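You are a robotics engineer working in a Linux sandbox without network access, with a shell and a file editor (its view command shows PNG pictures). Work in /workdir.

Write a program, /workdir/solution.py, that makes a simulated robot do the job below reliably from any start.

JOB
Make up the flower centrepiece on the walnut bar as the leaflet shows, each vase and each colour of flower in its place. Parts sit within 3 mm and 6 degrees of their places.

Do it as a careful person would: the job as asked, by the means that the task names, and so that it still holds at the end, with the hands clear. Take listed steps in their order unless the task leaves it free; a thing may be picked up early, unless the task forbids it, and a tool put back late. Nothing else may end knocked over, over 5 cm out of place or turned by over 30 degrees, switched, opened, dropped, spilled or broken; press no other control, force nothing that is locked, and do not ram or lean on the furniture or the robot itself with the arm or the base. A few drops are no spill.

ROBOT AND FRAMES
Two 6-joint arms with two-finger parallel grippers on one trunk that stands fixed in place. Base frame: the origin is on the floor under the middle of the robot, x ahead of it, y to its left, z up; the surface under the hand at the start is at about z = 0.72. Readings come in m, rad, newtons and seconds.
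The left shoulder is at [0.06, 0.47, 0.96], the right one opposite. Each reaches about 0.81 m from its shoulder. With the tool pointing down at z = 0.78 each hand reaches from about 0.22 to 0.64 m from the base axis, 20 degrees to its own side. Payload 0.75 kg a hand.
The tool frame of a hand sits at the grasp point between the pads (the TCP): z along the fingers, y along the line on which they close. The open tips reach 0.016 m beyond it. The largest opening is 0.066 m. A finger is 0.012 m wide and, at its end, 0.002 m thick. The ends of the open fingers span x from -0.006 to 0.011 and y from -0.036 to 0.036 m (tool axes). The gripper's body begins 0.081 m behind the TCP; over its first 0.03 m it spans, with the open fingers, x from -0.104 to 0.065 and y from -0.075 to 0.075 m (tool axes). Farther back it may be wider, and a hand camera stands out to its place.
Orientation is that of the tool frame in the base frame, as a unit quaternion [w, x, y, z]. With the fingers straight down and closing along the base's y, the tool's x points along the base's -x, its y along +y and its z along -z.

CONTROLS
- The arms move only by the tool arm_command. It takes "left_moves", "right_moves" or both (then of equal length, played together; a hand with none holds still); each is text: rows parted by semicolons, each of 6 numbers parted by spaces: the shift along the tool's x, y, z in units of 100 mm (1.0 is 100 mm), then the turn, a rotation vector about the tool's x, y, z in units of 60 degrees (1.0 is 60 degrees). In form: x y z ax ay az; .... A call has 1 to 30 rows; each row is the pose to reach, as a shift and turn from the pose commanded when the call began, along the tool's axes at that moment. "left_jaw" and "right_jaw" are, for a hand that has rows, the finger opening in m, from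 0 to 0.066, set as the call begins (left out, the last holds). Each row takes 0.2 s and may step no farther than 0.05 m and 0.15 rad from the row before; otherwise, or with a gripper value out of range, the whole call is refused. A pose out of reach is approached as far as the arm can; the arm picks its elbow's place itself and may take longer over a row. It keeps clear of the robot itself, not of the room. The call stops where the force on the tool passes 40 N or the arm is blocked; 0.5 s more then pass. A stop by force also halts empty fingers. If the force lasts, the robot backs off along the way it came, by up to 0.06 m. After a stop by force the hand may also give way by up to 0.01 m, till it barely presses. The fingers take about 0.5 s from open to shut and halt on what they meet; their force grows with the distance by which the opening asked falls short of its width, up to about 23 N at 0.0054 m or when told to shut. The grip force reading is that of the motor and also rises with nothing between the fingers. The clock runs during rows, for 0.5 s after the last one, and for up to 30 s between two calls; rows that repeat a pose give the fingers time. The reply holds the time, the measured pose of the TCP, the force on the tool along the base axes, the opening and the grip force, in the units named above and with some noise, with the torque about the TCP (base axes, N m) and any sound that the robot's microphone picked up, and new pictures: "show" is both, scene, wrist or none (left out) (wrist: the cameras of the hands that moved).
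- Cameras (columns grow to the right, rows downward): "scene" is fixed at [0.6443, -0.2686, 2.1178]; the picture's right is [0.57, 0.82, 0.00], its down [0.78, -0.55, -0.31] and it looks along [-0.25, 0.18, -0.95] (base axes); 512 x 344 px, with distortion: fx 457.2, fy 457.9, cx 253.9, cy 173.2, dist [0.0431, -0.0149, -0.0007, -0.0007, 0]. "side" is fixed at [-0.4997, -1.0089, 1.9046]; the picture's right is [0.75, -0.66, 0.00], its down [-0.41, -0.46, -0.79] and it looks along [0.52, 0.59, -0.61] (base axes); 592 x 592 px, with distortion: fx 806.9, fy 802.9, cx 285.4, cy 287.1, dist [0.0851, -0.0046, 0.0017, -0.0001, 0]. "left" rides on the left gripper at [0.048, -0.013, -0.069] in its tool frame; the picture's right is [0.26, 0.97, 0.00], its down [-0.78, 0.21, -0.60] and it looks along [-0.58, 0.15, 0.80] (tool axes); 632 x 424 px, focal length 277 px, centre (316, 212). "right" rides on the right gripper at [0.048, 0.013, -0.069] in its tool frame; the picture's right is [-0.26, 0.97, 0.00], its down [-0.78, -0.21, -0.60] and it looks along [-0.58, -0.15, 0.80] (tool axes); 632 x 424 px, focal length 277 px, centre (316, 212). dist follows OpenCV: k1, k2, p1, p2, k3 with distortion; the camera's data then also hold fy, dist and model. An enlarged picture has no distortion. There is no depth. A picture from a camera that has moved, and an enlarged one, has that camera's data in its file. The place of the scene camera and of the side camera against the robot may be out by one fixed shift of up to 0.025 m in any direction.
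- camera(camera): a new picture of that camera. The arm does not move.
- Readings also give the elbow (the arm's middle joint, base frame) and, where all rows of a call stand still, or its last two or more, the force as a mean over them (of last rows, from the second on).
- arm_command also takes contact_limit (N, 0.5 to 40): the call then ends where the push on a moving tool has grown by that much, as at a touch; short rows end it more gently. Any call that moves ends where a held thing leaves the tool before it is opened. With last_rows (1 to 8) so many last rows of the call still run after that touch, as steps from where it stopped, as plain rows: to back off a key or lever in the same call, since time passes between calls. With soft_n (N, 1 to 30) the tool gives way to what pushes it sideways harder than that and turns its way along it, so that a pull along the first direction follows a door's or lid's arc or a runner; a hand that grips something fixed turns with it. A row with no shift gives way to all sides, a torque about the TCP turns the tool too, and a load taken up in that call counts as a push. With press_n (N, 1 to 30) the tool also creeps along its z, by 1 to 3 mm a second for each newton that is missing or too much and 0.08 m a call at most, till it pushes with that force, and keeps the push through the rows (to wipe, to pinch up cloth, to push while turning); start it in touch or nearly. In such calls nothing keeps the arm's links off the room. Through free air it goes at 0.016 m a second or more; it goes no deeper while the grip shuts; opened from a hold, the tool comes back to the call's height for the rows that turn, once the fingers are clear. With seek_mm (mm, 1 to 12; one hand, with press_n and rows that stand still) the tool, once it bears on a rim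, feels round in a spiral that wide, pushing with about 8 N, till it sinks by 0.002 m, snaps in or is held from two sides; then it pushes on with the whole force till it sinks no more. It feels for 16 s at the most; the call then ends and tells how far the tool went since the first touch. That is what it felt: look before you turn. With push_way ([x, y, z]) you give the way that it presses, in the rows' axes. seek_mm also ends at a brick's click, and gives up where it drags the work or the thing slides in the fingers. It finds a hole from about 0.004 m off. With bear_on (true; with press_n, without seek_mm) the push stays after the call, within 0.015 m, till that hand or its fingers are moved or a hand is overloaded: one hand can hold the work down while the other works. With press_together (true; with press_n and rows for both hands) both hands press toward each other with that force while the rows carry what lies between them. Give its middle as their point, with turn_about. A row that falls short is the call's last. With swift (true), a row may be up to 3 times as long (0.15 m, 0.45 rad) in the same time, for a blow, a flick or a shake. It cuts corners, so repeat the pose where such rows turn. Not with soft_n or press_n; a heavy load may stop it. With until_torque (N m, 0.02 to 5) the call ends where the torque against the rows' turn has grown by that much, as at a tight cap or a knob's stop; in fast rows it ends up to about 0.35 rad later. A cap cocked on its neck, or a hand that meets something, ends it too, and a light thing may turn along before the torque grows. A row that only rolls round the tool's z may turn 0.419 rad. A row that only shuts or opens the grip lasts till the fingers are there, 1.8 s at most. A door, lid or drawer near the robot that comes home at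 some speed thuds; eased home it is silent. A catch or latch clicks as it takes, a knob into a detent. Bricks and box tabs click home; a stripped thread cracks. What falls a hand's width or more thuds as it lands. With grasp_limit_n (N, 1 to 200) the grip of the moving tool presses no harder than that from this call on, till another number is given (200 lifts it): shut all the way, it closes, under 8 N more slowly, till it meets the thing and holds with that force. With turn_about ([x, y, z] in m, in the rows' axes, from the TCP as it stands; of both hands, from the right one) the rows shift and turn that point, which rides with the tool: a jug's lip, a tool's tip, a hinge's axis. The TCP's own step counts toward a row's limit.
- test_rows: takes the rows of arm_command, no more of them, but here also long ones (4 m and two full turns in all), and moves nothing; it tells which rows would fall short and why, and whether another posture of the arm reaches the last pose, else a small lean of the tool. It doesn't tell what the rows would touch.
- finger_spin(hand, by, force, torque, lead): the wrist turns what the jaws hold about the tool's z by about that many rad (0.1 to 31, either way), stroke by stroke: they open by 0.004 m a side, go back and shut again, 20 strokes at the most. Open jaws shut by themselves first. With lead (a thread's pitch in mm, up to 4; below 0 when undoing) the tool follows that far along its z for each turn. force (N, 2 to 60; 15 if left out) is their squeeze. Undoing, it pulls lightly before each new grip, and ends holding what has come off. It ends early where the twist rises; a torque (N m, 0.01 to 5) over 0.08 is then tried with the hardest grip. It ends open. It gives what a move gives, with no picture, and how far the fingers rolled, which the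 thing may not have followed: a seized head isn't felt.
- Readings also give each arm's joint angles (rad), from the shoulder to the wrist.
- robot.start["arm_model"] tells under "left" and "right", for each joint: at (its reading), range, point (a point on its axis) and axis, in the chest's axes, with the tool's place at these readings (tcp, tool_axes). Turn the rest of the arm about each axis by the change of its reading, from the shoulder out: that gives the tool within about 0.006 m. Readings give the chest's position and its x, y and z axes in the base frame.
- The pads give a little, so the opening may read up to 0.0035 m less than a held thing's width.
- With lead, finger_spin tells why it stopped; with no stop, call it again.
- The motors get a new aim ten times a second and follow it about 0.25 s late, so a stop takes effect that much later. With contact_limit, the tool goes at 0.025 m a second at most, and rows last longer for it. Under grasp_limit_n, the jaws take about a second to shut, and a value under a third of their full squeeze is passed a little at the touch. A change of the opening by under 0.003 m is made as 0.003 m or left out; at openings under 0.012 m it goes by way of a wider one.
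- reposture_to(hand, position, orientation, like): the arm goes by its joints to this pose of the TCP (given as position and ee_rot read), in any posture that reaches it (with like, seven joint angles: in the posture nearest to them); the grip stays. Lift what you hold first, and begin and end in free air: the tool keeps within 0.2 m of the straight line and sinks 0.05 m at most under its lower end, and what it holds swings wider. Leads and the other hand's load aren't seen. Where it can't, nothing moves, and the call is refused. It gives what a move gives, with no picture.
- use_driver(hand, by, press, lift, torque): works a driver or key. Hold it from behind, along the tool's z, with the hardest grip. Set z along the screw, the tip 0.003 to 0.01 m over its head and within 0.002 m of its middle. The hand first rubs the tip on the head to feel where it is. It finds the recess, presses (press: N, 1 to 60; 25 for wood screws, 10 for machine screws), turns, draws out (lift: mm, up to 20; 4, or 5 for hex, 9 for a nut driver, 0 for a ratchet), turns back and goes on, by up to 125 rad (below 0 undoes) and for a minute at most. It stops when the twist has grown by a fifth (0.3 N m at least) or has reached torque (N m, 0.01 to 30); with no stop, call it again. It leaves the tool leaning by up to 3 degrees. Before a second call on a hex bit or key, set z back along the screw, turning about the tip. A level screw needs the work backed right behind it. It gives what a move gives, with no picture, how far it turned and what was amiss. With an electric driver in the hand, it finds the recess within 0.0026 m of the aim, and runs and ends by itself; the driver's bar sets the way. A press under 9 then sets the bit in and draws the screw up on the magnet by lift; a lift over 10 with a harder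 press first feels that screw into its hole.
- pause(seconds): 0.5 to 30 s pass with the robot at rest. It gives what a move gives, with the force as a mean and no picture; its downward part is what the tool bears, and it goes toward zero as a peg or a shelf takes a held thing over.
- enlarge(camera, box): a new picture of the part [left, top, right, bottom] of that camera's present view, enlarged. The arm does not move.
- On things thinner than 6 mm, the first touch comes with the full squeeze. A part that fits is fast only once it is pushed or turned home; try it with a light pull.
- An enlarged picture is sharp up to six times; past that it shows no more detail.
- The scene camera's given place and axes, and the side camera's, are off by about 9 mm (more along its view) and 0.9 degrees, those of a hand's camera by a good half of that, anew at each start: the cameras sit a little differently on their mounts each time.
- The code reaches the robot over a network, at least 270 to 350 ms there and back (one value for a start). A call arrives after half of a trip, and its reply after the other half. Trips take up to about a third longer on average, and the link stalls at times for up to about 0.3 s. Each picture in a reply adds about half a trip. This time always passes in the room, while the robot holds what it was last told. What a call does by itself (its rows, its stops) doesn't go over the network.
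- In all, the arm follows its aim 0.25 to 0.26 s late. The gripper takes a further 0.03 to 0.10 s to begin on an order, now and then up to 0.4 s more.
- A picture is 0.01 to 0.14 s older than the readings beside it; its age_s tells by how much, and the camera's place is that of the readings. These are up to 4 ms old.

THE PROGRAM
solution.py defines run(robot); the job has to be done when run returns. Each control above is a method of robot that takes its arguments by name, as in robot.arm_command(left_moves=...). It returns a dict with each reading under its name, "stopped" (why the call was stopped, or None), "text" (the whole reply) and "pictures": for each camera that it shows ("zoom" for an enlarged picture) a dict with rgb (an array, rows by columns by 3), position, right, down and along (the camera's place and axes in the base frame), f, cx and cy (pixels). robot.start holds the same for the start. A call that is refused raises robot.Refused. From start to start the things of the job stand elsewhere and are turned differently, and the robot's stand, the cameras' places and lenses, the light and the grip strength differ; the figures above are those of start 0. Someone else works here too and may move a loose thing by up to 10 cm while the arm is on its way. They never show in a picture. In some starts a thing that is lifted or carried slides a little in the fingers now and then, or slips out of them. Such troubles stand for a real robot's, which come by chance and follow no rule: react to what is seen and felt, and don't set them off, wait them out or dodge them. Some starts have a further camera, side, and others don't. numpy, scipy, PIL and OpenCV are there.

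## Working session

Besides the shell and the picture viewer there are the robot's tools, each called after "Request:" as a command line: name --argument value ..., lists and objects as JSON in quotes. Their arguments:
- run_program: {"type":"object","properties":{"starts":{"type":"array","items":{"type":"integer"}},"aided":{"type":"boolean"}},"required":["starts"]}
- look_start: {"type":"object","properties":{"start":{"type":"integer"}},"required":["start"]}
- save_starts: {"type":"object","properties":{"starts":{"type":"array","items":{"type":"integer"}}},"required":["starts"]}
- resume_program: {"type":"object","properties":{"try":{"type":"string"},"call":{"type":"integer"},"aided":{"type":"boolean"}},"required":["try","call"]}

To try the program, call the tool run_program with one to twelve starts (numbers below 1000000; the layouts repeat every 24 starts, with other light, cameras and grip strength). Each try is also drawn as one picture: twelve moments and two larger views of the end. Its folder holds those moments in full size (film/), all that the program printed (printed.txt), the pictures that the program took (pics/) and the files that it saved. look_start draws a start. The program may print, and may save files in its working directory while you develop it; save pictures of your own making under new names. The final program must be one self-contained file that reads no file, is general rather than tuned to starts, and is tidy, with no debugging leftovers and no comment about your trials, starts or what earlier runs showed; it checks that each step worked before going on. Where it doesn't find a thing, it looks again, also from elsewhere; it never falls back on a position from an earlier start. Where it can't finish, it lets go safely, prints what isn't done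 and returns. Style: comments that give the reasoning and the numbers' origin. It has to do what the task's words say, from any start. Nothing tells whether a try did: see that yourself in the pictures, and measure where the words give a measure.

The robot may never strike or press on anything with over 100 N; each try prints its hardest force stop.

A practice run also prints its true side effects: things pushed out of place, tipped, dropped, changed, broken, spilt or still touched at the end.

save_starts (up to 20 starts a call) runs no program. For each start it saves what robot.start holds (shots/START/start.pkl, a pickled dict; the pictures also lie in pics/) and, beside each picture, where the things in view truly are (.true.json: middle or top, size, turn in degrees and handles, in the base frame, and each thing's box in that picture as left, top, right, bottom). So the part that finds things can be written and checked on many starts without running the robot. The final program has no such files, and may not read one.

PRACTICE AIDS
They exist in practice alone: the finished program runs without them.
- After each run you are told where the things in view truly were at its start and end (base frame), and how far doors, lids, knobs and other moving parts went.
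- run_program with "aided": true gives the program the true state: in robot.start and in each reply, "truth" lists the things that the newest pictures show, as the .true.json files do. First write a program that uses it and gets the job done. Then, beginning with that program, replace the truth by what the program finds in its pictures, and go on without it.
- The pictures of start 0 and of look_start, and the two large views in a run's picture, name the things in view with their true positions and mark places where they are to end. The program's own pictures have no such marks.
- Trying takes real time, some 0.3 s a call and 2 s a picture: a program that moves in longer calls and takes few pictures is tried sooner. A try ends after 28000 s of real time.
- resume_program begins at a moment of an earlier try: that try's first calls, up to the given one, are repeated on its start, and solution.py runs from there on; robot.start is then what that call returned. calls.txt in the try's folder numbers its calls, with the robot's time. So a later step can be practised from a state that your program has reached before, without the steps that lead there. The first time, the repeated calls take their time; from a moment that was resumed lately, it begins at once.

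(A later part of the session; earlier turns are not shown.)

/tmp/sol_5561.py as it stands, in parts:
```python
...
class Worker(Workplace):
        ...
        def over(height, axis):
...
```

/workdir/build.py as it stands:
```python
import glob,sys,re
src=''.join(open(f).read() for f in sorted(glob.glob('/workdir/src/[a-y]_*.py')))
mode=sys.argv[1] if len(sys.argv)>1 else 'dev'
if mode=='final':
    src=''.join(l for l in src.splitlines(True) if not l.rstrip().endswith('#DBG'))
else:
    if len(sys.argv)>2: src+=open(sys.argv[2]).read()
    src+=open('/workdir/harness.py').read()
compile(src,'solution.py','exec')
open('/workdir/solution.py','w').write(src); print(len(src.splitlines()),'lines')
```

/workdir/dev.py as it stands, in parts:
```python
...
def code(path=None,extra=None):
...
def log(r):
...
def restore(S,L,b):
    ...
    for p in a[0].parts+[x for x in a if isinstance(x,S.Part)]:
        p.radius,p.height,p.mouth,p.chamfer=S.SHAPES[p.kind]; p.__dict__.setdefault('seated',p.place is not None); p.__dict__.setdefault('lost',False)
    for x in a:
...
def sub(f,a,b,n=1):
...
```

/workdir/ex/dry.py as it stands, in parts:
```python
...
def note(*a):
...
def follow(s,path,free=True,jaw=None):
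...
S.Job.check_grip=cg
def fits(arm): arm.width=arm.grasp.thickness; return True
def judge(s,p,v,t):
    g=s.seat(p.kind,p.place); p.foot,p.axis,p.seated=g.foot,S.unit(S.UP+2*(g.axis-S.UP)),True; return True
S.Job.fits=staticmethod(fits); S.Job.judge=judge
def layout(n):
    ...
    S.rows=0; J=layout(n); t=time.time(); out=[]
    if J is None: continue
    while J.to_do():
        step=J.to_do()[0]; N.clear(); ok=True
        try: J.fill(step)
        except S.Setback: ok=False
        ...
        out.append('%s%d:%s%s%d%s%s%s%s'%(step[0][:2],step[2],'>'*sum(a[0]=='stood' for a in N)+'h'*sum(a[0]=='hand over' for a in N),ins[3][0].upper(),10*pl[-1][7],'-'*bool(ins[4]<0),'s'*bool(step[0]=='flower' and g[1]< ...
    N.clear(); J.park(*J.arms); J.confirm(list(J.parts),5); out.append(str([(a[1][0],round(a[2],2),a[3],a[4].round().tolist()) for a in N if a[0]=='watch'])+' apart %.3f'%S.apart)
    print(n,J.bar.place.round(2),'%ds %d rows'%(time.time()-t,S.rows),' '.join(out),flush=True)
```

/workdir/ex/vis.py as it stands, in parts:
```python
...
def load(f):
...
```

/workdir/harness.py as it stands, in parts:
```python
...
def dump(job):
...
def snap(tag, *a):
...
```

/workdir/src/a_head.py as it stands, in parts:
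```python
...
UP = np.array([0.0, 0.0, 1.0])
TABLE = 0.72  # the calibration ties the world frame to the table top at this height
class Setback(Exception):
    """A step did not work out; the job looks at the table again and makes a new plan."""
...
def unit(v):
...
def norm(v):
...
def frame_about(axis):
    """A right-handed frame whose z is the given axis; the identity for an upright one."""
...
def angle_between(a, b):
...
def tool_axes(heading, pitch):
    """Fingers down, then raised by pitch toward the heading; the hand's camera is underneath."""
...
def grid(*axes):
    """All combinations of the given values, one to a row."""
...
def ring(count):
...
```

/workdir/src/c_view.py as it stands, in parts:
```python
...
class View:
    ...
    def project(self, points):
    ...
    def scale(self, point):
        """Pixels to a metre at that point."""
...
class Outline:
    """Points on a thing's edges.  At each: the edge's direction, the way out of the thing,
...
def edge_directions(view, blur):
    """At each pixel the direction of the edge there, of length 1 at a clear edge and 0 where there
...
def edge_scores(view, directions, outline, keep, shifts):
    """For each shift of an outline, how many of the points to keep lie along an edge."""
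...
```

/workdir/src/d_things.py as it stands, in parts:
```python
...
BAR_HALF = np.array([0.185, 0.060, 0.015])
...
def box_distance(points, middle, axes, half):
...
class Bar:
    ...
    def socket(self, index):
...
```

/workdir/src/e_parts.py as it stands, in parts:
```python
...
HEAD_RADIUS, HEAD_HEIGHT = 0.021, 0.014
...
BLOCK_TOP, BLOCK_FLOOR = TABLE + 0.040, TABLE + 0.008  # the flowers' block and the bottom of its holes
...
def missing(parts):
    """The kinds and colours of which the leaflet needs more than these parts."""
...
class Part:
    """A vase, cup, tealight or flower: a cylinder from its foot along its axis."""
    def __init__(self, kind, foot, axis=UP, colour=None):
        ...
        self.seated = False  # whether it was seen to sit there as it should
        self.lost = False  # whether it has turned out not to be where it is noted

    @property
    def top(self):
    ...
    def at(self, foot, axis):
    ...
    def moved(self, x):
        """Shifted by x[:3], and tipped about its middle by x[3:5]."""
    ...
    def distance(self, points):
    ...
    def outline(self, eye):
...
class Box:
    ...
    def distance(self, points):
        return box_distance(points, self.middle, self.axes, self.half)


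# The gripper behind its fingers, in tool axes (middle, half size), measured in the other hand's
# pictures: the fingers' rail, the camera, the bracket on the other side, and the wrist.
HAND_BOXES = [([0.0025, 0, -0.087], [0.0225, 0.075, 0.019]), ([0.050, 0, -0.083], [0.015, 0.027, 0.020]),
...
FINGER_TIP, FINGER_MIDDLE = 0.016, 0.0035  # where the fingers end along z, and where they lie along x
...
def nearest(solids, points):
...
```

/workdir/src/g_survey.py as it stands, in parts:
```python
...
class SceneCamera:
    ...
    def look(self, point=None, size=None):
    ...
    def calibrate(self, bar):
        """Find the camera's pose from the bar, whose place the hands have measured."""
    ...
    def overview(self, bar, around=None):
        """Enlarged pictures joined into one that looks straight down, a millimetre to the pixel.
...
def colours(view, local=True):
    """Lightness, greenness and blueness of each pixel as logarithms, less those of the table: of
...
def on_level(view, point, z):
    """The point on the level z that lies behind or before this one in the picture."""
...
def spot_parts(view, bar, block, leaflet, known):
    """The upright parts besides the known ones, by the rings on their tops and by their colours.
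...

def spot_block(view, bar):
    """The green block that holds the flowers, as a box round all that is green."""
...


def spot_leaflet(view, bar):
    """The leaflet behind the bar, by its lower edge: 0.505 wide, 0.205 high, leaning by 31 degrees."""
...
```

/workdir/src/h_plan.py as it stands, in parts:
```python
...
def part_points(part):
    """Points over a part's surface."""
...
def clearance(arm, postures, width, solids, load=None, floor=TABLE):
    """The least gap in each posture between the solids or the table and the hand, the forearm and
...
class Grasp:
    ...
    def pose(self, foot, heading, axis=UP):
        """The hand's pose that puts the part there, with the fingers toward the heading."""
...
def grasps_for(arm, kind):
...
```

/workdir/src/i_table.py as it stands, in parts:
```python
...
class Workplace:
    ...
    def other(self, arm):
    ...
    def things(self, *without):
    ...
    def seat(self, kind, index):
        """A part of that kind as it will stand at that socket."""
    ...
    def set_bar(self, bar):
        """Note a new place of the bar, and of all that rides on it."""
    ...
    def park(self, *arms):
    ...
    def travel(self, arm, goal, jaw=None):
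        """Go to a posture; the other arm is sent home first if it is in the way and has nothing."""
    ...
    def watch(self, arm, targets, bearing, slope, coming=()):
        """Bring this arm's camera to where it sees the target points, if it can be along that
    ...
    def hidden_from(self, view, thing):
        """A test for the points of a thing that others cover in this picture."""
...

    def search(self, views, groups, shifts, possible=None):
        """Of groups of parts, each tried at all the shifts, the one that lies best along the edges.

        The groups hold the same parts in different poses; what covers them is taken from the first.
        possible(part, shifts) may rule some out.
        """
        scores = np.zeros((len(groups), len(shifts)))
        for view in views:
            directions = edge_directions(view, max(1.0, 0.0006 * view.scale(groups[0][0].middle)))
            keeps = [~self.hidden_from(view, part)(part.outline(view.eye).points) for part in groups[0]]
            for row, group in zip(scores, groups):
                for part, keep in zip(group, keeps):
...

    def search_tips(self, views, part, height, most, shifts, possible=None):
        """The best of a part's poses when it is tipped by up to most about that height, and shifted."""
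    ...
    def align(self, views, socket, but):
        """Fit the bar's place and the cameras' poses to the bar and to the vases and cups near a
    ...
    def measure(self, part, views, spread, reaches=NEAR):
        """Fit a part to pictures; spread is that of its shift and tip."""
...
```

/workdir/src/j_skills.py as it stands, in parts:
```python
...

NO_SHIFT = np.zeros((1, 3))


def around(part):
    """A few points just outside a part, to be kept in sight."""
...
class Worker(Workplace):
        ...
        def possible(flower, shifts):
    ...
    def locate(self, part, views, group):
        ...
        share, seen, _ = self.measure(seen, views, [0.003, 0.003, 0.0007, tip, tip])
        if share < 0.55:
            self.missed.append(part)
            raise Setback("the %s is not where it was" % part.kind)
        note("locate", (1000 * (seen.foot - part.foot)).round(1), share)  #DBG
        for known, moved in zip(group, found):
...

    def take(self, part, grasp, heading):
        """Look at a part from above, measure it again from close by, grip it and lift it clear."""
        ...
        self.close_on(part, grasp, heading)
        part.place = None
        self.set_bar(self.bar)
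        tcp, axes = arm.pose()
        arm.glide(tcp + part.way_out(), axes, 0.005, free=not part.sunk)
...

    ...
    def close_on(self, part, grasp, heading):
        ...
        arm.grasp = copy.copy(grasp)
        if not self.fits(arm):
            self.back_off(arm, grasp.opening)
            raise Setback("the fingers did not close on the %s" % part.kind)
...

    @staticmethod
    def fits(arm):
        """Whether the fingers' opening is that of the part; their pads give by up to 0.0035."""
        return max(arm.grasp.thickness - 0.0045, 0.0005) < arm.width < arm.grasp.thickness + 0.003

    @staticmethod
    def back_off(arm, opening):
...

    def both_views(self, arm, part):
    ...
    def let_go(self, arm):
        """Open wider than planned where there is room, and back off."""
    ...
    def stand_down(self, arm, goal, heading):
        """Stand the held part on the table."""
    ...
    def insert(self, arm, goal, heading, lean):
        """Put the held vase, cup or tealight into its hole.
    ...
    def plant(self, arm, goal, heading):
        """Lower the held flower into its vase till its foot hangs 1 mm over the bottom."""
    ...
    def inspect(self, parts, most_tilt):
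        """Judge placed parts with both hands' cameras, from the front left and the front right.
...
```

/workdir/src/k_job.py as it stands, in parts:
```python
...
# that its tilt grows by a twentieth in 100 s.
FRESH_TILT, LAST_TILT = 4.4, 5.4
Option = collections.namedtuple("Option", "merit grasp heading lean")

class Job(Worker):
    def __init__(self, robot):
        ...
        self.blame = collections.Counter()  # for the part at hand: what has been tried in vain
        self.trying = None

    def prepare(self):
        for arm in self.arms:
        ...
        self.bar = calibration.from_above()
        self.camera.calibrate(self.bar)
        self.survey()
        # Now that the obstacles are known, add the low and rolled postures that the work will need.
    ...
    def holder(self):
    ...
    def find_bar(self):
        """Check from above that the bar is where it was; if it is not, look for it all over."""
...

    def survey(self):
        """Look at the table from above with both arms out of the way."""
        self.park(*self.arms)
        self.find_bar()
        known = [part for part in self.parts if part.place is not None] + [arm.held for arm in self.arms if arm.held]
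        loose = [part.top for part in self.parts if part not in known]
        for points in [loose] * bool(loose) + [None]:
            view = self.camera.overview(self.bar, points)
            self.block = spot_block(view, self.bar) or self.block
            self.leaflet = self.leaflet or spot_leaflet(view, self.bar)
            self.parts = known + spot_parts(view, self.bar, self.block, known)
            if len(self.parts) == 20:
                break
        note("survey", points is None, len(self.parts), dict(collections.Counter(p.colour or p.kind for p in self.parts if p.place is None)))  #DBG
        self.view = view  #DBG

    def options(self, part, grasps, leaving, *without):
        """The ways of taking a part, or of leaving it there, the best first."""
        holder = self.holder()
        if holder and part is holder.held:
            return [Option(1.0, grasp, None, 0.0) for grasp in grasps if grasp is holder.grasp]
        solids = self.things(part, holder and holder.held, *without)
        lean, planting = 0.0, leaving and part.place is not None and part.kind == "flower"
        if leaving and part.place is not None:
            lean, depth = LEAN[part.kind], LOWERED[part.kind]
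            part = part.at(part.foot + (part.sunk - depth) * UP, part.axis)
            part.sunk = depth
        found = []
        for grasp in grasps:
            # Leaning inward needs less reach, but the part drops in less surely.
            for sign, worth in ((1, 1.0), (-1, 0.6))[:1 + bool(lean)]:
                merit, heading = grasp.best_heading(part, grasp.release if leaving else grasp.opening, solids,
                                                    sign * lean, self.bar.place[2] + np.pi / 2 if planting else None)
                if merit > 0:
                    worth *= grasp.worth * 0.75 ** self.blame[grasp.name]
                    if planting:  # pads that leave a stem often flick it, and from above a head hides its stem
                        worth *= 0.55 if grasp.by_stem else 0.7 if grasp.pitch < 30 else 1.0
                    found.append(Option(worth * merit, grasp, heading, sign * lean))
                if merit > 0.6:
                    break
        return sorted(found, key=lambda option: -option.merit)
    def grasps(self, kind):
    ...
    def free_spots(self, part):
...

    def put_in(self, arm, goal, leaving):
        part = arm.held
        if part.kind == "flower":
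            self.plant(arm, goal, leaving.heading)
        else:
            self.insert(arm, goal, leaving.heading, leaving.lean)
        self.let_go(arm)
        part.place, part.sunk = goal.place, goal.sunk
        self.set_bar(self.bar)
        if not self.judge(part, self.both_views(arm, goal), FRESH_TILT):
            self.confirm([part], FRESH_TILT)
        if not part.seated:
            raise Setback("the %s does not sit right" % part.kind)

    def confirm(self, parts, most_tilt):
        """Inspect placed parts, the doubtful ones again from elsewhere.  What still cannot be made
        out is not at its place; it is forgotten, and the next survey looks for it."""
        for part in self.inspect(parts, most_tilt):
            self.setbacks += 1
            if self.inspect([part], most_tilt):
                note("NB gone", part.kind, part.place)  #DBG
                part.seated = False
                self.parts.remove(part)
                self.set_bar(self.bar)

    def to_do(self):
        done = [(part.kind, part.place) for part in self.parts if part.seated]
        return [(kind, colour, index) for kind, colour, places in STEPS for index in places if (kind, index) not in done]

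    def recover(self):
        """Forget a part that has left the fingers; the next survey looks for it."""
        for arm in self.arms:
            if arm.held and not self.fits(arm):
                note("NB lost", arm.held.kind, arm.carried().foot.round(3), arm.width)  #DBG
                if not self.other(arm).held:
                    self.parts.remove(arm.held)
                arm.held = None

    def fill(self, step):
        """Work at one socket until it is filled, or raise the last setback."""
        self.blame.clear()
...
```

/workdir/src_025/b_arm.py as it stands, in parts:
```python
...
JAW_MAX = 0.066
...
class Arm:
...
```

```bash
cd /workdir
python3 - <<'E'
import dev
s=open('src/k_job.py').read()
a=s.index('    def put_in(self')
s=s[:a]+'''    def put_in(self, arm, goal, leaving):
        part = arm.held
        if part.kind == "flower":
            self.plant(arm, goal, leaving.heading)
        else:
            self.insert(arm, goal, leaving.heading, leaving.lean)
        self.let_go(arm)
        part.place, part.sunk = goal.place, goal.sunk
        self.set_bar(self.bar)
        # A flower that keeps leaning is left so for now; the review comes back to it.
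        most_tilt = FRESH_TILT + 0.2 * self.blame["askew"] ** 2
        if not self.judge(part, self.both_views(arm, goal), most_tilt):
            self.inspect([part], most_tilt)
        if not part.seated:
            self.blame["askew"] += 1
            raise Setback("the %s does not sit right" % part.kind)

    def to_do(self):
        done = [(part.kind, part.place) for part in self.parts if part.seated]
        return [(kind, colour, index) for kind, colour, places in STEPS for index in places if (kind, index) not in done]

    def recover(self):
        """After a setback: note a part that has left the fingers, and open them."""
        for arm in self.arms:
            if arm.held and not self.fits(arm):
                note("NB lost", arm.held.kind, arm.carried().foot.round(3), arm.width)  #DBG
                arm.carried().lost = not self.other(arm).held
                arm.held = None
                arm.set_jaw(arm.grasp.opening)

    def persist(self, action, done):
        """Repeat an action until done() says so, or raise the setback that is one too many."""
        self.blame.clear()
        self.setbacks, self.upset = 0, False
        for _ in range(80):
            try:
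                if self.upset:
                    self.recover()
                self.trying = None
                action()
                self.upset = False
                if done():
                    return
            except Replan:
                note("REPLAN")  #DBG
                self.upset = False
            except (Setback, self.robot.Refused) as setback:
                note("SETBACK", setback)  #DBG
                self.blame[self.trying] += 1
                self.setbacks, self.upset = self.setbacks + 1, True
                if self.setbacks > MOST_SETBACKS:
                    raise
        raise Setback("a part keeps sliding in the fingers")

    def fill(self, step):
        if self.upset or not self.holder():
            self.survey()
        if step in self.to_do():
            self.advance(*step)

    def review(self, most_tilt, kinds):
        """Look the work over.  A flower or tealight in its place vouches for what is under it."""
        self.survey()
        self.inspect([part for part in self.parts if part.kind in kinds and part.seated], most_tilt)
        doubtful = [part.place for part in self.parts if part.lost]
        self.inspect([part for part in self.parts if part.mouth and part.place in doubtful], most_tilt)

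    def work(self):
        self.persist(self.prepare, lambda: True)
        dump(self)  #DBG
        for count, most_tilt in enumerate(LAST_TILTS):
            while self.to_do():
                step = self.to_do()[0]
                self.persist(lambda: self.fill(step), lambda: step not in self.to_do())
            note("NB inspect")  #DBG
            self.persist(lambda: self.review(most_tilt, ("flower", "tealight")), lambda: True)
            if not self.to_do():
                break

    def leave(self):
        """Stand down what is still held, as well as that goes, and take the hands away."""
        for arm in self.arms:
            for action in (self.recover, lambda: self.put_aside(arm), lambda: self.park(arm)):
                try:
                    action()
                except (Setback, self.robot.Refused) as setback:
                    print("While leaving:", setback)

    def put_aside(self, arm):
        """Put the held part on a free place of the table; a flower is laid on its side."""
        if arm.held:
            for spot in itertools.islice(self.free_spots(arm.held), 8):
                if spot.kind == "flower":
                    spot = lying(spot, spot.foot, np.arctan2(*(arm.shoulder - spot.foot)[1::-1]))
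                for option in self.options(spot, [arm.grasp], True):
                    self.travel(arm, arm.solve(*arm.grasp.pose(spot.foot + 0.02 * UP, option.heading, spot.axis)))
                    arm.glide(*arm.grasp.pose(spot.foot, option.heading, spot.axis), 0.004, free=False)
                    return self.let_go(arm)


def run(robot):
    job = Job(robot)
    try:
        job.work()
    except (Setback, robot.Refused) as setback:
        print("Given up:", setback)
    job.leave()
    for kind, colour, index in job.to_do():
        print("Not done: the %s for socket %d." % (NAMES.get(kind, kind).format(colour), index + 1))
    if not job.to_do():
        print("The centrepiece is made up.")
'''
s=s.replace('''FRESH_TILT, LAST_TILT = 4.4, 5.4
''','''FRESH_TILT, LAST_TILTS = 4.4, (5.2, 5.2, 5.4, 5.4, 5.6, 5.6, 6.0)
MOST_SETBACKS = 12  # at one step
NAMES = {"tall": "tall vase", "short": "short vase", "cup": "candle cup", "flower": "{} flower"}
''').replace('''        self.trying = None

    def prepare''','''        self.trying, self.upset = None, False

    def prepare''')
open('src/k_job.py','w').write(s)
E
cat > ex/d3.py <<'E'
import sys; sys.path.insert(0,'/workdir'); sys.path.insert(0,'/workdir/ex')
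import dry,numpy as np
S=dry.S
for n in map(int,sys.argv[1:]):
    J=dry.layout(n); b=J.bar.place.copy(); P=list(J.parts)
    front=min((J.bar.distance(p.foot+.01*S.UP)-p.radius) for p in P if ((p.foot-J.bar.top)@J.bar.axes)[1]<-.05 and abs(((p.foot-J.bar.top)@J.bar.axes)[0])<.2)
    print(n,b.round(3),'free in front %.3f'%front,[a.shoulder.round(3) for a in J.arms])
    for name,d in [('now',(0,0,0)),('1cm',(-.01,0,0)),('2cm',(-.02,0,0)),('3cm',(-.03,0,0)),('+10',(0,0,.17)),('-10',(0,0,-.17)),('y+3',(0,.03,0)),('y-3',(0,-.03,0))]:
        J.parts=list(P); J.set_bar(S.Bar(*(b+d))); o=[]
        for kind,col,idx in J.to_do():
            gs=[g for a in J.arms for g in S.grasps_for(a,kind)]
            op=J.options(J.seat(kind,idx),gs,True)
            o.append('%s%d:'%(kind[:2],idx)+('%s%d%s'%(op[0].grasp.arm.side[0].upper(),10*op[0].merit,'-'*int(op[0].lean<0)) if op else '--'))
            J.parts.append(J.seat(kind,idx))
        print('  ',name,' '.join(o),flush=True)
E
python3 - <<'E'
import dev
dev.sub('src/k_job.py','self.parts = known + spot_parts(view, self.bar, self.block, known)\n            if len(self.parts) == 20:','self.parts = known + spot_parts(view, self.bar, self.block, self.leaflet, known)\n            if not missing(self.parts):')
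dev.sub('src/k_job.py','known = [part for part in self.parts if part.place is not None] +','known = [part for part in self.parts if part.place is not None and not part.lost] +')
E
(OMP_NUM_THREADS=1 timeout 550 python3 ex/d3.py 22 > /tmp/o1 2>&1 &  OMP_NUM_THREADS=1 timeout 550 python3 ex/d3.py 1 >/tmp/o2 2>&1; wait); cat /tmp/o1 /tmp/o2
```

```text
22 [ 0.633 -0.107 -1.772] free in front 0.077 [array([0.063, 0.471, 0.958]), array([ 0.057, -0.47 ,  0.964])]
   now ta1:-- ta3:R7 ta5:R9 sh0:-- sh2:-- sh4:R5 sh6:R8 cu7:-- cu8:R6 cu9:R8 te7:L2- te8:R6 te9:R7 fl3:R8 fl1:L3 fl5:R10 fl0:L4 fl6:R7 fl2:R1 fl4:R5
   1cm ta1:-- ta3:R7 ta5:R9 sh0:-- sh2:R0- sh4:R5 sh6:R8 cu7:L4 cu8:R6 cu9:R8 te7:L4 te8:R6 te9:R7 fl3:R8 fl1:L4 fl5:R10 fl0:L4 fl6:R6 fl2:R1 fl4:R5
   2cm ta1:-- ta3:R7 ta5:R10 sh0:L1- sh2:R1 sh4:R6 sh6:R8 cu7:L4 cu8:R6 cu9:R8 te7:L4 te8:R6 te9:R7 fl3:R9 fl1:L4 fl5:R10 fl0:L5 fl6:R6 fl2:R2 fl4:R5
   3cm ta1:R4 ta3:R7 ta5:R10 sh0:L4 sh2:R2 sh4:R6 sh6:R9 cu7:L4 cu8:R7 cu9:R8 te7:L4 te8:R6 te9:R8 fl3:R9 fl1:L5 fl5:R10 fl0:L5 fl6:R6 fl2:R2 fl4:R6
   +10 ta1:-- ta3:R6 ta5:R8 sh0:L4 sh2:R2 sh4:R5 sh6:R6 cu7:L4 cu8:R6 cu9:R8 te7:R4 te8:R6 te9:R7 fl3:R8 fl1:L4 fl5:R9 fl0:L5 fl6:R7 fl2:R3 fl4:R5
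   -10 ta1:-- ta3:R7 ta5:R10 sh0:-- sh2:-- sh4:R5 sh6:R9 cu7:-- cu8:R6 cu9:R8 te7:-- te8:R6 te9:R7 fl3:R7 fl1:-- fl5:R10 fl0:-- fl6:R7 fl2:R1 fl4:R4
   y+3 ta1:-- ta3:R6 ta5:R8 sh0:-- sh2:-- sh4:R4 sh6:R8 cu7:L4 cu8:R5 cu9:R8 te7:L4 te8:R5 te9:R7 fl3:R6 fl1:L5 fl5:R9 fl0:L5 fl6:R7 fl2:R1 fl4:R4
   y-3 ta1:R2- ta3:R7 ta5:R9 sh0:-- sh2:R2 sh4:R6 sh6:R6 cu7:R4 cu8:R6 cu9:R8 te7:R4 te8:R6 te9:R7 fl3:R9 fl1:R4 fl5:R10 fl0:L3 fl6:R6 fl2:R2 fl4:R6
1 [ 0.602 -0.075 -1.654] free in front 0.040 [array([0.06 , 0.47 , 0.958]), array([ 0.059, -0.47 ,  0.965])]
   now ta1:L5 ta3:R7 ta5:R9 sh0:L5 sh2:R1 sh4:R5 sh6:R8 cu7:L5 cu8:R6 cu9:R8 te7:L5 te8:R6 te9:R7 fl3:R8 fl1:L6 fl5:R10 fl0:L6 fl6:R6 fl2:R2 fl4:R5
   1cm ta1:L5 ta3:R7 ta5:R9 sh0:L6 sh2:R2 sh4:R6 sh6:R9 cu7:L6 cu8:R6 cu9:R8 te7:L5 te8:R6 te9:R7 fl3:R9 fl1:L7 fl5:R10 fl0:L6 fl6:R6 fl2:R3 fl4:R6
   2cm ta1:L6 ta3:R7 ta5:R10 sh0:L6 sh2:R3 sh4:R6 sh6:R9 cu7:L6 cu8:R7 cu9:R8 te7:L6 te8:R6 te9:R8 fl3:R9 fl1:L7 fl5:R10 fl0:L7 fl6:R6 fl2:R3 fl4:R6
   3cm ta1:L6 ta3:R8 ta5:R10 sh0:L6 sh2:R3 sh4:R6 sh6:R9 cu7:L6 cu8:R7 cu9:R8 te7:L6 te8:R7 te9:R8 fl3:R9 fl1:L8 fl5:R10 fl0:L7 fl6:R6 fl2:R3 fl4:R6
   +10 ta1:L6 ta3:R7 ta5:R8 sh0:L6 sh2:R3 sh4:R6 sh6:R8 cu7:L6 cu8:R6 cu9:R8 te7:L6 te8:R6 te9:R7 fl3:R9 fl1:L7 fl5:R10 fl0:L7 fl6:R7 fl2:R4 fl4:R6
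   -10 ta1:L4 ta3:R7 ta5:R10 sh0:L4 sh2:-- sh4:R5 sh6:R9 cu7:L5 cu8:R6 cu9:R8 te7:L5 te8:R6 te9:R7 fl3:R8 fl1:L6 fl5:R10 fl0:L5 fl6:R7 fl2:L1 fl4:R5
   y+3 ta1:L6 ta3:R6 ta5:R8 sh0:L5 sh2:L2 sh4:R5 sh6:R8 cu7:L6 cu8:R6 cu9:R8 te7:L6 te8:R6 te9:R7 fl3:R7 fl1:L7 fl5:R9 fl0:L7 fl6:R7 fl2:L3 fl4:R5
   y-3 ta1:R4 ta3:R7 ta5:R9 sh0:L5 sh2:R3 sh4:R6 sh6:R9 cu7:L4 cu8:R7 cu9:R8 te7:R4 te8:R7 te9:R7 fl3:R9 fl1:L5 fl5:R10 fl0:L6 fl6:R6 fl2:R3 fl4:R6
```

```bash
cd /workdir; python3 - <<'E'
import sys; sys.path.insert(0,'/workdir')
import dev,numpy as np,json,glob
S=dev.code()
o=[]
for n in range(24):
    T=json.load(open(glob.glob('/workdir/shots/%d/pics/*scene*.true.json'%n)[0])); T=T['things'] if isinstance(T,dict) else T
    b=[t for t in T if 'bar' in t['name']][0]; B=S.Bar(*b['centre'][:2],np.radians(b['yaw']))
    d=[min(S.norm((B.socket(i)-[.06,s*.47,0])[:2]) for s in(1,-1)) for i in range(10)]
    o.append((round(max(d),3),n,int(np.argmax(d)),B.place.round(2).tolist()))
for x in sorted(o)[::-1][:10]: print(x)
E
```

```text
(np.float64(0.778), 22, 1, [0.64, -0.1, -1.76])
(np.float64(0.732), 1, 1, [0.6, -0.08, -1.66])
(np.float64(0.722), 7, 2, [0.58, -0.03, -1.76])
(np.float64(0.684), 9, 4, [0.55, 0.03, -1.54])
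(np.float64(0.665), 12, 2, [0.5, -0.04, -1.71])
(np.float64(0.664), 17, 2, [0.51, -0.05, -1.5])
(np.float64(0.657), 23, 3, [0.51, -0.02, -1.57])
(np.float64(0.656), 15, 3, [0.51, 0.02, -1.69])
(np.float64(0.653), 4, 3, [0.51, -0.03, -1.48])
(np.float64(0.653), 3, 2, [0.49, -0.06, -1.52])
```

```bash
cd /workdir; grep -h "shut" runs/025*/notes.txt | awk '{print $NF}' | sort -n | awk '{printf "%s ", $1}' | fold -w 2000 | head -1 | cut -c1-400; echo; python3 - <<'E'
import dev
# --- survey: strays by colour
dev.sub('src/g_survey.py','''def spot_block(view, bar):''','''def spot_strays(view, part, bar, things):
    """Where the picture has patches of a part's colour that none of the known things explains, as
    points just over the table, those first that are nearest in size."""
    light, green, blue = np.moveaxis(colours(view), -1, 0)
    if part.colour == "red":
        patches = green < -0.8
    elif part.kind == "short":
        patches = (green > 0.35) & (blue > np.maximum(0.7, 0.9 * green))
    elif part.kind == "cup" or part.colour == "yellow":
        patches = (blue < -0.5) & (abs(green) < 0.4) & (light > -0.4)
    else:
        patches = (blue > 0.25) & (abs(green) < 0.35) & (light > -0.5)
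    patches = patches.astype(np.uint8)
    for thing in things:
        if isinstance(thing, Part) or isinstance(thing, Box) and thing.middle[2] > BLOCK_TOP:
            points = part_points(thing) if isinstance(thing, Part) else thing.corners()
            hull = cv2.convexHull(np.clip(view.project(points), -5000, 5000).astype(np.int32))
            cv2.fillConvexPoly(patches, hull, 0)
            cv2.polylines(patches, [hull], True, 0, 7)
    patches = cv2.morphologyEx(cv2.morphologyEx(patches, cv2.MORPH_CLOSE, np.ones((7, 7))), cv2.MORPH_OPEN, np.ones((5, 5)))
    size = 0.001 if part.kind == "flower" else 2 * part.radius * max(part.height, part.radius)
    found = []
    for stats, pixel in list(zip(*cv2.connectedComponentsWithStats(patches)[2:]))[1:]:
        point = on_level(view, view.eye + view.axes @ np.r_[(pixel - view.centre) / view.focal, 1], TABLE + 0.015)
        misfit = abs(np.log(stats[cv2.CC_STAT_AREA] / view.scale(point) ** 2 / size))
        if misfit < 1.8 and 0.22 < point[0] < bar.top[0] + 0.25 and abs(point[1] - bar.top[1]) < 0.58:
            found.append((misfit, point))
    return [point for _, point in sorted(found, key=lambda f: f[0])]


def spot_block(view, bar):''')
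dev.sub('src/e_parts.py','''        return box_distance(points, self.middle, self.axes, self.half)
''','''        return box_distance(points, self.middle, self.axes, self.half)

    def corners(self):
        return self.middle + grid([-1, 1], [-1, 1], [-1, 1]) * self.half @ self.axes.T
''')
dev.sub('src/e_parts.py','''        self.lost = False  # whether it has turned out not to be where it is noted
''','''        self.lost = False  # whether it has turned out not to be where it is noted
        self.stray = False  # whether it has fallen, so that only the hands can measure it
''')
dev.sub('src/i_table.py','''    def search(self, views, groups, shifts, possible=None):
        """Of groups of parts, each tried at all the shifts, the one that lies best along the edges.

        The groups hold the same parts in different poses; what covers them is taken from the first.
        possible(part, shifts) may rule some out.
        """
        scores = np.zeros((len(groups), len(shifts)))
        for view in views:
            directions = edge_directions(view, max(1.0, 0.0006 * view.scale(groups[0][0].middle)))
            keeps = [~self.hidden_from(view, part)(part.outline(view.eye).points) for part in groups[0]]
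''','''    def search(self, views, groups, shifts, possible=None, coarse=False):
        """Of groups of parts, each tried at all the shifts, the one that lies best along the edges.

        The groups hold the same parts in different poses; what covers them is taken from the first,
        unless the search is coarse.  possible(part, shifts) may rule some out.
        """
        scores = np.zeros((len(groups), len(shifts)))
        for view in views:
            directions = edge_directions(view, max(1.0, (0.0018 if coarse else 0.0006) * view.scale(groups[0][0].middle)))
            keeps = [coarse or ~self.hidden_from(view, part)(part.outline(view.eye).points) for part in groups[0]]
''')
dev.sub('src/j_skills.py','''        if share < 0.55:
            self.missed.append(part)
''','''        if share < 0.55:
            self.missed.append(part)
            part.lost = True
''')
dev.sub('src/j_skills.py','''    def take(self, part, grasp, heading):''','''    def find_stray(self, part, above, point):
        """Measure a part that has fallen any way round, where a picture from above has its colour."""
        arm = min(self.arms, key=lambda arm: norm(point - arm.shoulder))
        bearing = np.arctan2(*(point - arm.shoulder)[1::-1])
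        targets = point + 0.04 * ring(8) + 0.02 * UP
        unknown = [Box(point, np.eye(3), [0.07, 0.07, 0.05])]
        views = [self.watch(arm, targets, bearing + aside, 0.75, unknown) for aside in (-0.65, 0.65)]
        part = self.fit_stray(part, above, point, views)
        if part and part.mouth and part.axis[2] < 0.7:  # which end is the open one shows only from that end
            view = self.watch(arm, around(part), np.arctan2(part.axis[1], part.axis[0]), 0.4, [part])
            flipped = part.at(part.top, -part.axis)
            facing, away = (part, flipped) if (view.eye - part.middle) @ part.axis > 0 else (flipped, part)
            facing = self.measure(facing, views + [view], [0.003] * 3 + [0.03] * 2).part
            out = ring(32) @ frame_about(facing.axis).T
            mouth = Outline([(facing.top + part.mouth * out, np.cross(facing.axis, out), out, 0, True)])
            score = edge_scores(view, edge_directions(view, 1.0), mouth, True, NO_SHIFT)[0] / 32
            note("NB mouth", score)  #DBG
            part = facing if score > 0.35 else facing.at(facing.top, -facing.axis)
        return part

    def fit_stray(self, part, above, point, views):
        """Try the part in all directions, its coloured middle on the ray from above through the
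        point, each time as low on that ray as it can lie."""
        snap("stray", self, part, above, point, views)  #DBG
        flower = part.kind == "flower"
        height = part.height - HEAD_HEIGHT / 2 if flower else part.height / 2
        ray = np.array([on_level(above, point, z) for z in np.arange(TABLE + 0.14, TABLE, -0.003)])
        under = [thing for thing in self.things() if thing.distance(ray).min() < part.height]
        count = 3000 if flower else 1200  # directions, spread evenly along a spiral
        rises, turns = np.linspace(1, -1, count), 2.39996 * np.arange(count)
        poses = []
        for axis in np.stack([np.cos(turns), np.sin(turns), 0 * turns], 1) * np.sqrt(1 - rises[:, None] ** 2) + np.outer(rises, UP):
            points = ray[:, None] + part_points(part.at(-height * axis, axis))[::2]
            gap = np.minimum(points[..., 2] - TABLE, nearest(under, points) if under else 1.0).min(1)
            for level in np.flatnonzero((gap[:-1] > -0.003) & (gap[1:] <= -0.003)):
                poses.append([part.at(ray[level] - height * axis, axis)])
                poses[-1][0].radius = max(part.radius, 0.004)  # a thicker stem is harder to miss
        if not poses:
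            return None
        steps = np.arange(-0.009, 0.0091, 0.003)
        found, = self.search(views + [above], poses, grid(steps, steps, [0, 0.003]), coarse=True)
        steps = np.arange(-0.0045, 0.0046, 0.0015)
        found = self.search_tips(views, part.at(found.foot, found.axis), height, 0.13, grid(steps, steps, steps))
        seen = self.measure(found, views, [0.003] * 3 + [0.05] * 2)
        note("NB stray", part.kind, seen.part.middle.round(3), seen.part.axis.round(2), seen.share)  #DBG
        return seen.part if seen.share > 0.62 else None

    def take(self, part, grasp, heading):''')
dev.sub('src/j_skills.py','''        part.place = None
        self.set_bar(self.bar)
''','''        for rider in self.parts:
            rider.lost |= part.mouth > 0 and not rider.mouth and rider.place is not None and rider.place == part.place
        part.place, part.stray = None, False
        self.set_bar(self.bar)
''')
dev.sub('src/j_skills.py','''        if not self.fits(arm):
            raise Setback("the %s is no longer in the fingers" % part.kind)''','''        if arm.width < EMPTY:
            raise Setback("the %s is no longer in the fingers" % part.kind)''')
dev.sub('src/j_skills.py','''        if not self.fits(arm):
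            self.back_off(arm, grasp.opening)''','''        if not max(grasp.thickness - 0.0045, EMPTY) < arm.width < grasp.thickness + 0.003:  # the pads give by 0.0035
            self.back_off(arm, grasp.opening)''')
dev.sub('src/j_skills.py','''    @staticmethod
    def fits(arm):
        """Whether the fingers' opening is that of the part; their pads give by up to 0.0035."""
        return max(arm.grasp.thickness - 0.0045, 0.0005) < arm.width < arm.grasp.thickness + 0.003

''','')
dev.sub('src/j_skills.py','''NO_SHIFT = np.zeros((1, 3))
''','''NO_SHIFT = np.zeros((1, 3))
EMPTY = 0.0005  # fingers that read less than this have nothing between them, not even a stem
''')
s=open('src/k_job.py').read()
a=s.index('    def survey(self):'); b=s.index('    def options(self')
s=s[:a]+'''    def survey(self):
        """Look at the table from above with both arms out of the way."""
        self.park(*self.arms)
        self.find_bar()
        held = [arm.held for arm in self.arms]
        lost = [part for part in self.parts if part.lost and part not in held]
        known = [part for part in self.parts if part not in lost and (part.place is not None or part.stray or part in held)]
        loose = [part.top for part in self.parts if part not in known]
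        for points in [loose] * bool(loose) + [None]:
            view = self.camera.overview(self.bar, points)
            self.block = spot_block(view, self.bar) or self.block
            self.leaflet = self.leaflet or spot_leaflet(view, self.bar)
            self.parts = known + self.upright_in(view, known)
            if not missing(self.parts):
                break
        self.set_bar(self.bar)
        note("survey", points is None, len(self.parts), dict(collections.Counter(p.colour or p.kind for p in self.parts if p.place is None)))  #DBG
        self.view = view  #DBG
        if missing(self.parts) and self.table is not None and not self.holder():
            for kind, colour in missing(self.parts):
                self.hunt(Part(kind, UP, colour=colour), view, [p for p in lost if (p.kind, p.colour) == (kind, colour)])
            self.park(*self.arms)

    def upright_in(self, view, known):
        """The further parts that stand in a picture, but for those that a hand has twice not found."""
        return [part for part in spot_parts(view, self.bar, self.block, self.leaflet, known)
                if sum(norm(other.top - part.top) < 0.008 for other in self.missed) < 2]

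    def hunt(self, part, overview, lost):
        """Look for a part that does not stand on the table: in its place if it was last known there,
        then wherever its colour shows, from above and at last in pictures of the hands."""
        note("NB hunt", part.kind, part.colour)  #DBG
        for kind, colour, index in self.to_do():
            seat = self.seat(kind, index)
            if (kind, colour) == (part.kind, part.colour) and any(norm((seat.foot - p.foot)[:2]) < 0.025 for p in lost):
                seat.colour = colour
                self.parts.append(seat)
                self.inspect([seat], FRESH_TILT)
                if not seat.lost:
                    return
                self.parts.remove(seat)
        for view in itertools.chain([overview], self.sweep() if self.setbacks > 1 else []):
            self.parts += self.upright_in(view, self.parts)
            if (part.kind, part.colour) not in missing(self.parts):
                return
            for point in spot_strays(view, part, self.bar, self.things())[:3]:
                found = self.find_stray(part, view, point)
                if found:
                    found.stray = True
                    self.parts.append(found)
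                    return
        for part in lost:
            if part.place is not None and norm(part.foot - self.seat(part.kind, part.place).foot) < 0.006:
                print("The %s at socket %d cannot be made out, nor is it anywhere else." % (part.kind, part.place + 1))
                part.lost, part.seated = False, True
                self.parts.append(part)

    def sweep(self):
        """Pictures of the whole table, piece by piece, by the hands' cameras."""
        for aside in (0.36, 0.12, -0.12, -0.36):
            arm = self.arms[int(aside < 0)]
            middle = np.array([self.bar.top[0] - 0.03, self.bar.top[1] + aside, TABLE])
            yield self.watch(arm, middle + 0.17 * ring(8), 0.0, 1.0)

    def draw_bar_near(self):
        """If the far sockets are at the end of the arms' reach, pull the bar nearer by the wall
        before its middle cup socket, but by well under the 0.05 that things may be moved."""
        bar, way = self.bar, -self.bar.axes[:, 1]
        far = max(min(norm((bar.socket(index) - arm.shoulder)[:2]) for arm in self.arms) for index in range(7))
        pull = min((far - EASY_REACH) / 0.8, MOST_PULL - norm(bar.top - self.bar_at_first))
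        front = bar.top + grid(np.linspace(-1, 1, 40), [-1], [-1]) * BAR_HALF @ bar.axes.T
        while pull > 0 and nearest(self.things(bar), front + pull * way).min() < 0.018:
            pull -= 0.002
        if pull < 0.015:
            return
        ways = []
        for arm, pitch in itertools.product(self.arms, np.radians([20, 30, 40, 50])):
            axes = tool_axes(bar.place[2] + np.pi * (arm.out < 0), pitch)
            tips = bar.top + 0.0547 * way - 0.009 * UP + 0.007 * unit(axes[:, 2] * [1, 1, 0])
            tcp = tips - axes @ [FINGER_MIDDLE, 0, FINGER_TIP]
            q = np.array([arm.solve(tcp + shift, axes) for shift in (0, 0.03 * UP, pull * way / 2, pull * way)])
            if clearance(arm, q, 0.03, self.things(bar)).min() > 0.003:
                ways.append((min(arm.room(q).min(), 0.2) - 0.3 * pitch, arm, tcp, axes))
        _, arm, tcp, axes = max(ways, key=lambda w: w[0], default=(0, None, None, None))
        if arm is None or arm.room(arm.solve(tcp, axes)) < 0:
            return
        self.travel(arm, arm.solve(tcp + 0.03 * UP, axes), jaw=0.03)
        self.align([arm.look()], 8, None)
        tcp = tcp + self.bar.top - bar.top
        arm.glide(tcp, axes, 0.005)
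        arm.home_in(tcp, axes, 0.0015)
        arm.set_jaw(0)
        gripped, aim = 0.007 < arm.width < 0.018, tcp
        note("NB pull", arm.side, pull, arm.width, (1000 * (arm.pose()[0] - tcp)).round(1))  #DBG
        for _ in range(8 * gripped):  # the soft arm lags behind its aim, so that is led on by the miss
            miss = tcp + pull * way - arm.pose()[0]
            note("pulling", (1000 * miss).round(1), (1000 * (aim - tcp)).round(1), arm.width)  #DBG
            if miss @ way < 0.003 or norm(aim - arm.pose()[0]) > 0.06:
                break
            aim = aim + 0.8 * miss
            arm.glide(aim, axes, 0.003, free=False)
        arm.follow([arm.q], free=False)
        arm.set_jaw(0.03)
        self.set_bar(self.bar.moved(np.r_[(arm.pose()[0] - tcp)[:2], 0]))
        arm.glide(arm.pose()[0] + 0.03 * UP, axes)
        self.survey()
        note("NB pulled", (1000 * (self.bar.place - bar.place)).round(1))  #DBG
        if norm(self.bar.top - bar.top) < pull - 0.012:
            raise Setback("the bar has not come along")

'''+s[b:]
a=s.index('    def recover(self):'); b=s.index('    def persist(self')
s=s[:a]+'''    def recover(self):
        """After a setback: note a part that has left the fingers, and open them."""
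        for arm in self.arms:
            if arm.held and arm.width < EMPTY:
                note("NB lost", arm.held.kind, arm.carried().foot.round(3), arm.width)  #DBG
                arm.carried().lost = not self.other(arm).held
                arm.held = None
                arm.set_jaw(arm.grasp.opening)

'''+s[b:]
s=s.replace('''    def fill(self, step):
        if self.upset''','''    def fill(self, step):
        if self.upset and self.setbacks % 5 == 0 and self.holder():  # start afresh with a new grip
            self.put_aside(self.holder())
        if self.upset''')
s=s.replace('''        dump(self)  #DBG
''','''        dump(self)  #DBG
        self.persist(self.draw_bar_near, lambda: True)
''')
s=s.replace('''MOST_SETBACKS =''','''# Beyond this distance from the shoulder, few grips can still reach a socket.
EASY_REACH, MOST_PULL = 0.71, 0.042
MOST_SETBACKS =''')
s=s.replace('''        self.camera.calibrate(self.bar)
        # The table's''','''        self.bar_at_first = self.bar.top
        self.camera.calibrate(self.bar)
        # The table's''').replace('''        self.trying, self.upset = None, False
''','''        self.trying, self.upset, self.bar_at_first = None, False, None
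''')
s=s.replace('''                if spot.kind == "flower":
                    spot = lying(spot, spot.foot, np.arctan2(*(arm.shoulder - spot.foot)[1::-1]))
                for option in self.options(spot, [arm.grasp], True):
''','''                if spot.kind == "flower":  # it then rests on its foot and on the rim of its head
                    axis = unit(unit((arm.shoulder - spot.foot) * [1, 1, 0]) + 0.16 * UP)
                    spot = spot.at(spot.foot + 0.003 * UP - 0.08 * axis * [1, 1, 0], axis)
                if nearest(self.things(arm.held), part_points(spot)).min() < 0.008:
                    continue
                for option in self.options(spot, [arm.grasp], True):
''').replace('''                    return self.let_go(arm)
''','''                    arm.carried().lost = True
                    return self.let_go(arm)
''')
open('src/k_job.py','w').write(s)
dev.sub('dev.py',"p.__dict__.setdefault('lost',False)","p.__dict__.setdefault('lost',False); p.__dict__.setdefault('stray',False)")
E
python3 build.py dev
```

```text
0.0000 0.0000 0.0022 0.0023 0.0024 0.0024 0.0024 0.0025 0.0026 0.0026 0.0028 0.0028 0.0227 0.0238 0.0238 0.0239 0.0240 0.0241 0.0241 0.0241 0.0241 0.0241 0.0241 0.0241 0.0241 0.0241 0.0242 0.0242 0.0242 0.0242 0.0242 0.0242 0.0243 0.0243 0.0243 0.0243 0.0243 0.0243 0.0244 0.0244 0.0244 0.0244 0.0244 0.0244 0.0244 0.0244 0.0244 0.0244 0.0244 0.0244 0.0244 0.0244 0.0246 0.0246 0.0246 0.0246 0.0246 0

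2390 lines
```

```bash
cd /workdir; python3 - <<'E'
import dev
dev.sub('ex/dry.py','''def fits(arm): arm.width=arm.grasp.thickness; return True
''','''_close=S.Job.close_on
def close_on(s,part,grasp,heading):
    a=grasp.arm; a.set_jaw=lambda w,**k:setattr(a,'width',w or grasp.thickness); _close(s,part,grasp,heading); del a.set_jaw
S.Job.close_on=close_on
''')
dev.sub('ex/dry.py','S.Job.fits=staticmethod(fits); ','')
dev.sub('ex/dry.py','''        try: J.fill(step)''','''        try: J.persist(lambda:J.fill(step),lambda:step not in J.to_do())''')
dev.sub('ex/dry.py','J.confirm(list(J.parts),5)','J.review(5,("flower","tealight"))')
dev.sub('ex/dry.py','''    if J is None: continue
''','''    if J is None: continue
    S.MOST_SETBACKS=2; J.align=lambda *a:None; sj=S.Arm.set_jaw; S.Arm.set_jaw=lambda a,w:setattr(a,'width',w or .012); N.clear(); J.draw_bar_near(); S.Arm.set_jaw=sj; out+=[str(a) for a in N if a[0].startswith('NB')]
''')
E
cat > ex/t11.py <<'E'


def _truth(job, part):
    T = job.robot.camera(camera='scene').get('truth', [])
    key = {'tall': 'tall', 'short': 'short', 'flower': 'chrys', 'cup': 'cup', 'tealight': 'tea'}[part.kind]
    T = [t for t in T if key in t['name']]
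    if T:
        t = min(T, key=lambda t: norm(np.array(t['centre']) - part.middle))
        note('NB true', (1000 * (np.array(t['centre']) - part.middle)).round(), 'tilt', t['tilt'], np.degrees(angle_between(part.axis, UP)).round())


def _work(self):
    self.persist(self.prepare, lambda: True)
    dump(self)
    self.persist(self.draw_bar_near, lambda: True)
    rng = np.random.default_rng(int(abs(self.robot.start['left_position'][0]) * 1e4))
    kinds = [('short', None), ('flower', ['red', 'white', 'yellow'][rng.integers(3)]), ('tall', None), ('flower', ['red', 'white', 'yellow'][rng.integers(3)]), ('cup', None), ('tealight', None)]
    for kind, colour in kinds:
        try:
            P = [p for p in self.parts if (p.kind, p.colour) == (kind, colour) and not p.stray]
            O = [(o.merit, p, o) for p in P for o in self.options(p, self.grasps(kind), False)[:1]]
            if not O: continue
            _, part, o = max(O, key=lambda x: x[0]); arm = o.grasp.arm
            self.take(part, o.grasp, o.heading)
            for _ in range(300):
                spot = np.array([self.bar.top[0] + rng.uniform(-.16, .03), self.bar.top[1] + arm.out * rng.uniform(0, .3), TABLE + rng.uniform(.05, .08)])
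                axis = unit(UP + rng.normal(size=3) * .3 * [1, 1, 0])
                if spot[0] < .33 or nearest([p for p in self.parts if p is not part], spot * [1, 1, 0] + .74 * UP) < (.075 if part.height > .05 else .04): continue
                op = self.options(part.at(spot, axis), [arm.grasp], True)
                if op: break
            self.travel(arm, arm.solve(*arm.grasp.pose(spot, op[0].heading, axis)))
            arm.set_jaw(JAW_MAX); arm.set_jaw(0); note('NB dropped', kind, colour, spot.round(2)); self.recover()
            self.setbacks = 0; before = [p for p in self.parts if p.stray]
            self.survey()
            if missing(self.parts):
                self.setbacks = 2; self.survey(); self.setbacks = 0
            if missing(self.parts):
                note('NB NOT FOUND'); _truth(self, part); break
            for part in [p for p in self.parts if p.stray and p not in before]:
                _truth(self, part)
                O = self.options(part, self.grasps(kind), False)
                note('NB options', len(O), O and (O[0].grasp.name, round(O[0].merit, 2)))
                if O:
                    self.take(part, O[0].grasp, O[0].heading); arm = O[0].grasp.arm
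                    note('NB retaken', arm.width)
                    if kind == 'flower': self.put_aside(arm)
                    else:
                        for spot in itertools.islice(self.free_spots(part), 20):
                            op = self.options(spot, [arm.grasp], True)
                            if op: break
                        try: self.stand_down(arm, spot, op[0].heading)
                        except Replan: self.stand_down(arm, spot, op[0].heading)
                    self.survey(); note('NB after', missing(self.parts), sum(p.stray for p in self.parts))
        except Setback as e:
            note('SETBACK', e); self.recover()
            if self.holder(): self.put_aside(self.holder())
            self.survey()
Job.work = _work
E
python3 build.py dev ex/t11.py; (OMP_NUM_THREADS=1 timeout 550 python3 ex/dry.py 22 > /tmp/o1 2>&1 &  OMP_NUM_THREADS=1 timeout 550 python3 ex/dry.py 1 >/tmp/o2 2>&1; wait); cat /tmp/o1 /tmp/o2
```

```text
2448 lines
22 [ 0.59 -0.1  -1.77] 86s 5502 rows ('NB pull', 'right', np.float64(0.042), 0.012, array([ 0., -0.,  0.])) ('NB pulled', array([-39.5,   8. ,   0. ])) ta1:L4 ta3:>R8 ta5:>R10 sh0:L5 sh2:>R2 sh4:>R6 sh6:>R9 cu7:L5 cu8:R7 cu9:R8 te7:L5 te8:R6 te9:>R8 fl3:R9 fl1:R4 fl5:R10 fl0:hL5 fl6:R7 fl2:R3 fl4:R6 [('l', np.float64(0.7), np.float64(0.17), [0.0, 36.0]), ('r', np.float64(0.58), np.float64(0.26), [-7.0, 28.0])] apart 0.009
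1 [ 0.6  -0.08 -1.65] 93s 5283 rows ta1:L5 ta3:>R7 ta5:>R9 sh0:L5 sh2:>R1 sh4:>R5 sh6:>R8 cu7:L5 cu8:R6 cu9:R8 te7:L5 te8:R6 te9:>R7 fl3:R8 fl1:R4 fl5:R10 fl0:hL6 fl6:R7 fl2:R3 fl4:R6 [('l', np.float64(0.71), np.float64(0.17), [-5.0, 28.0]), ('r', np.float64(0.57), np.float64(0.26), [-12.0, 28.0])] apart 0.008
```

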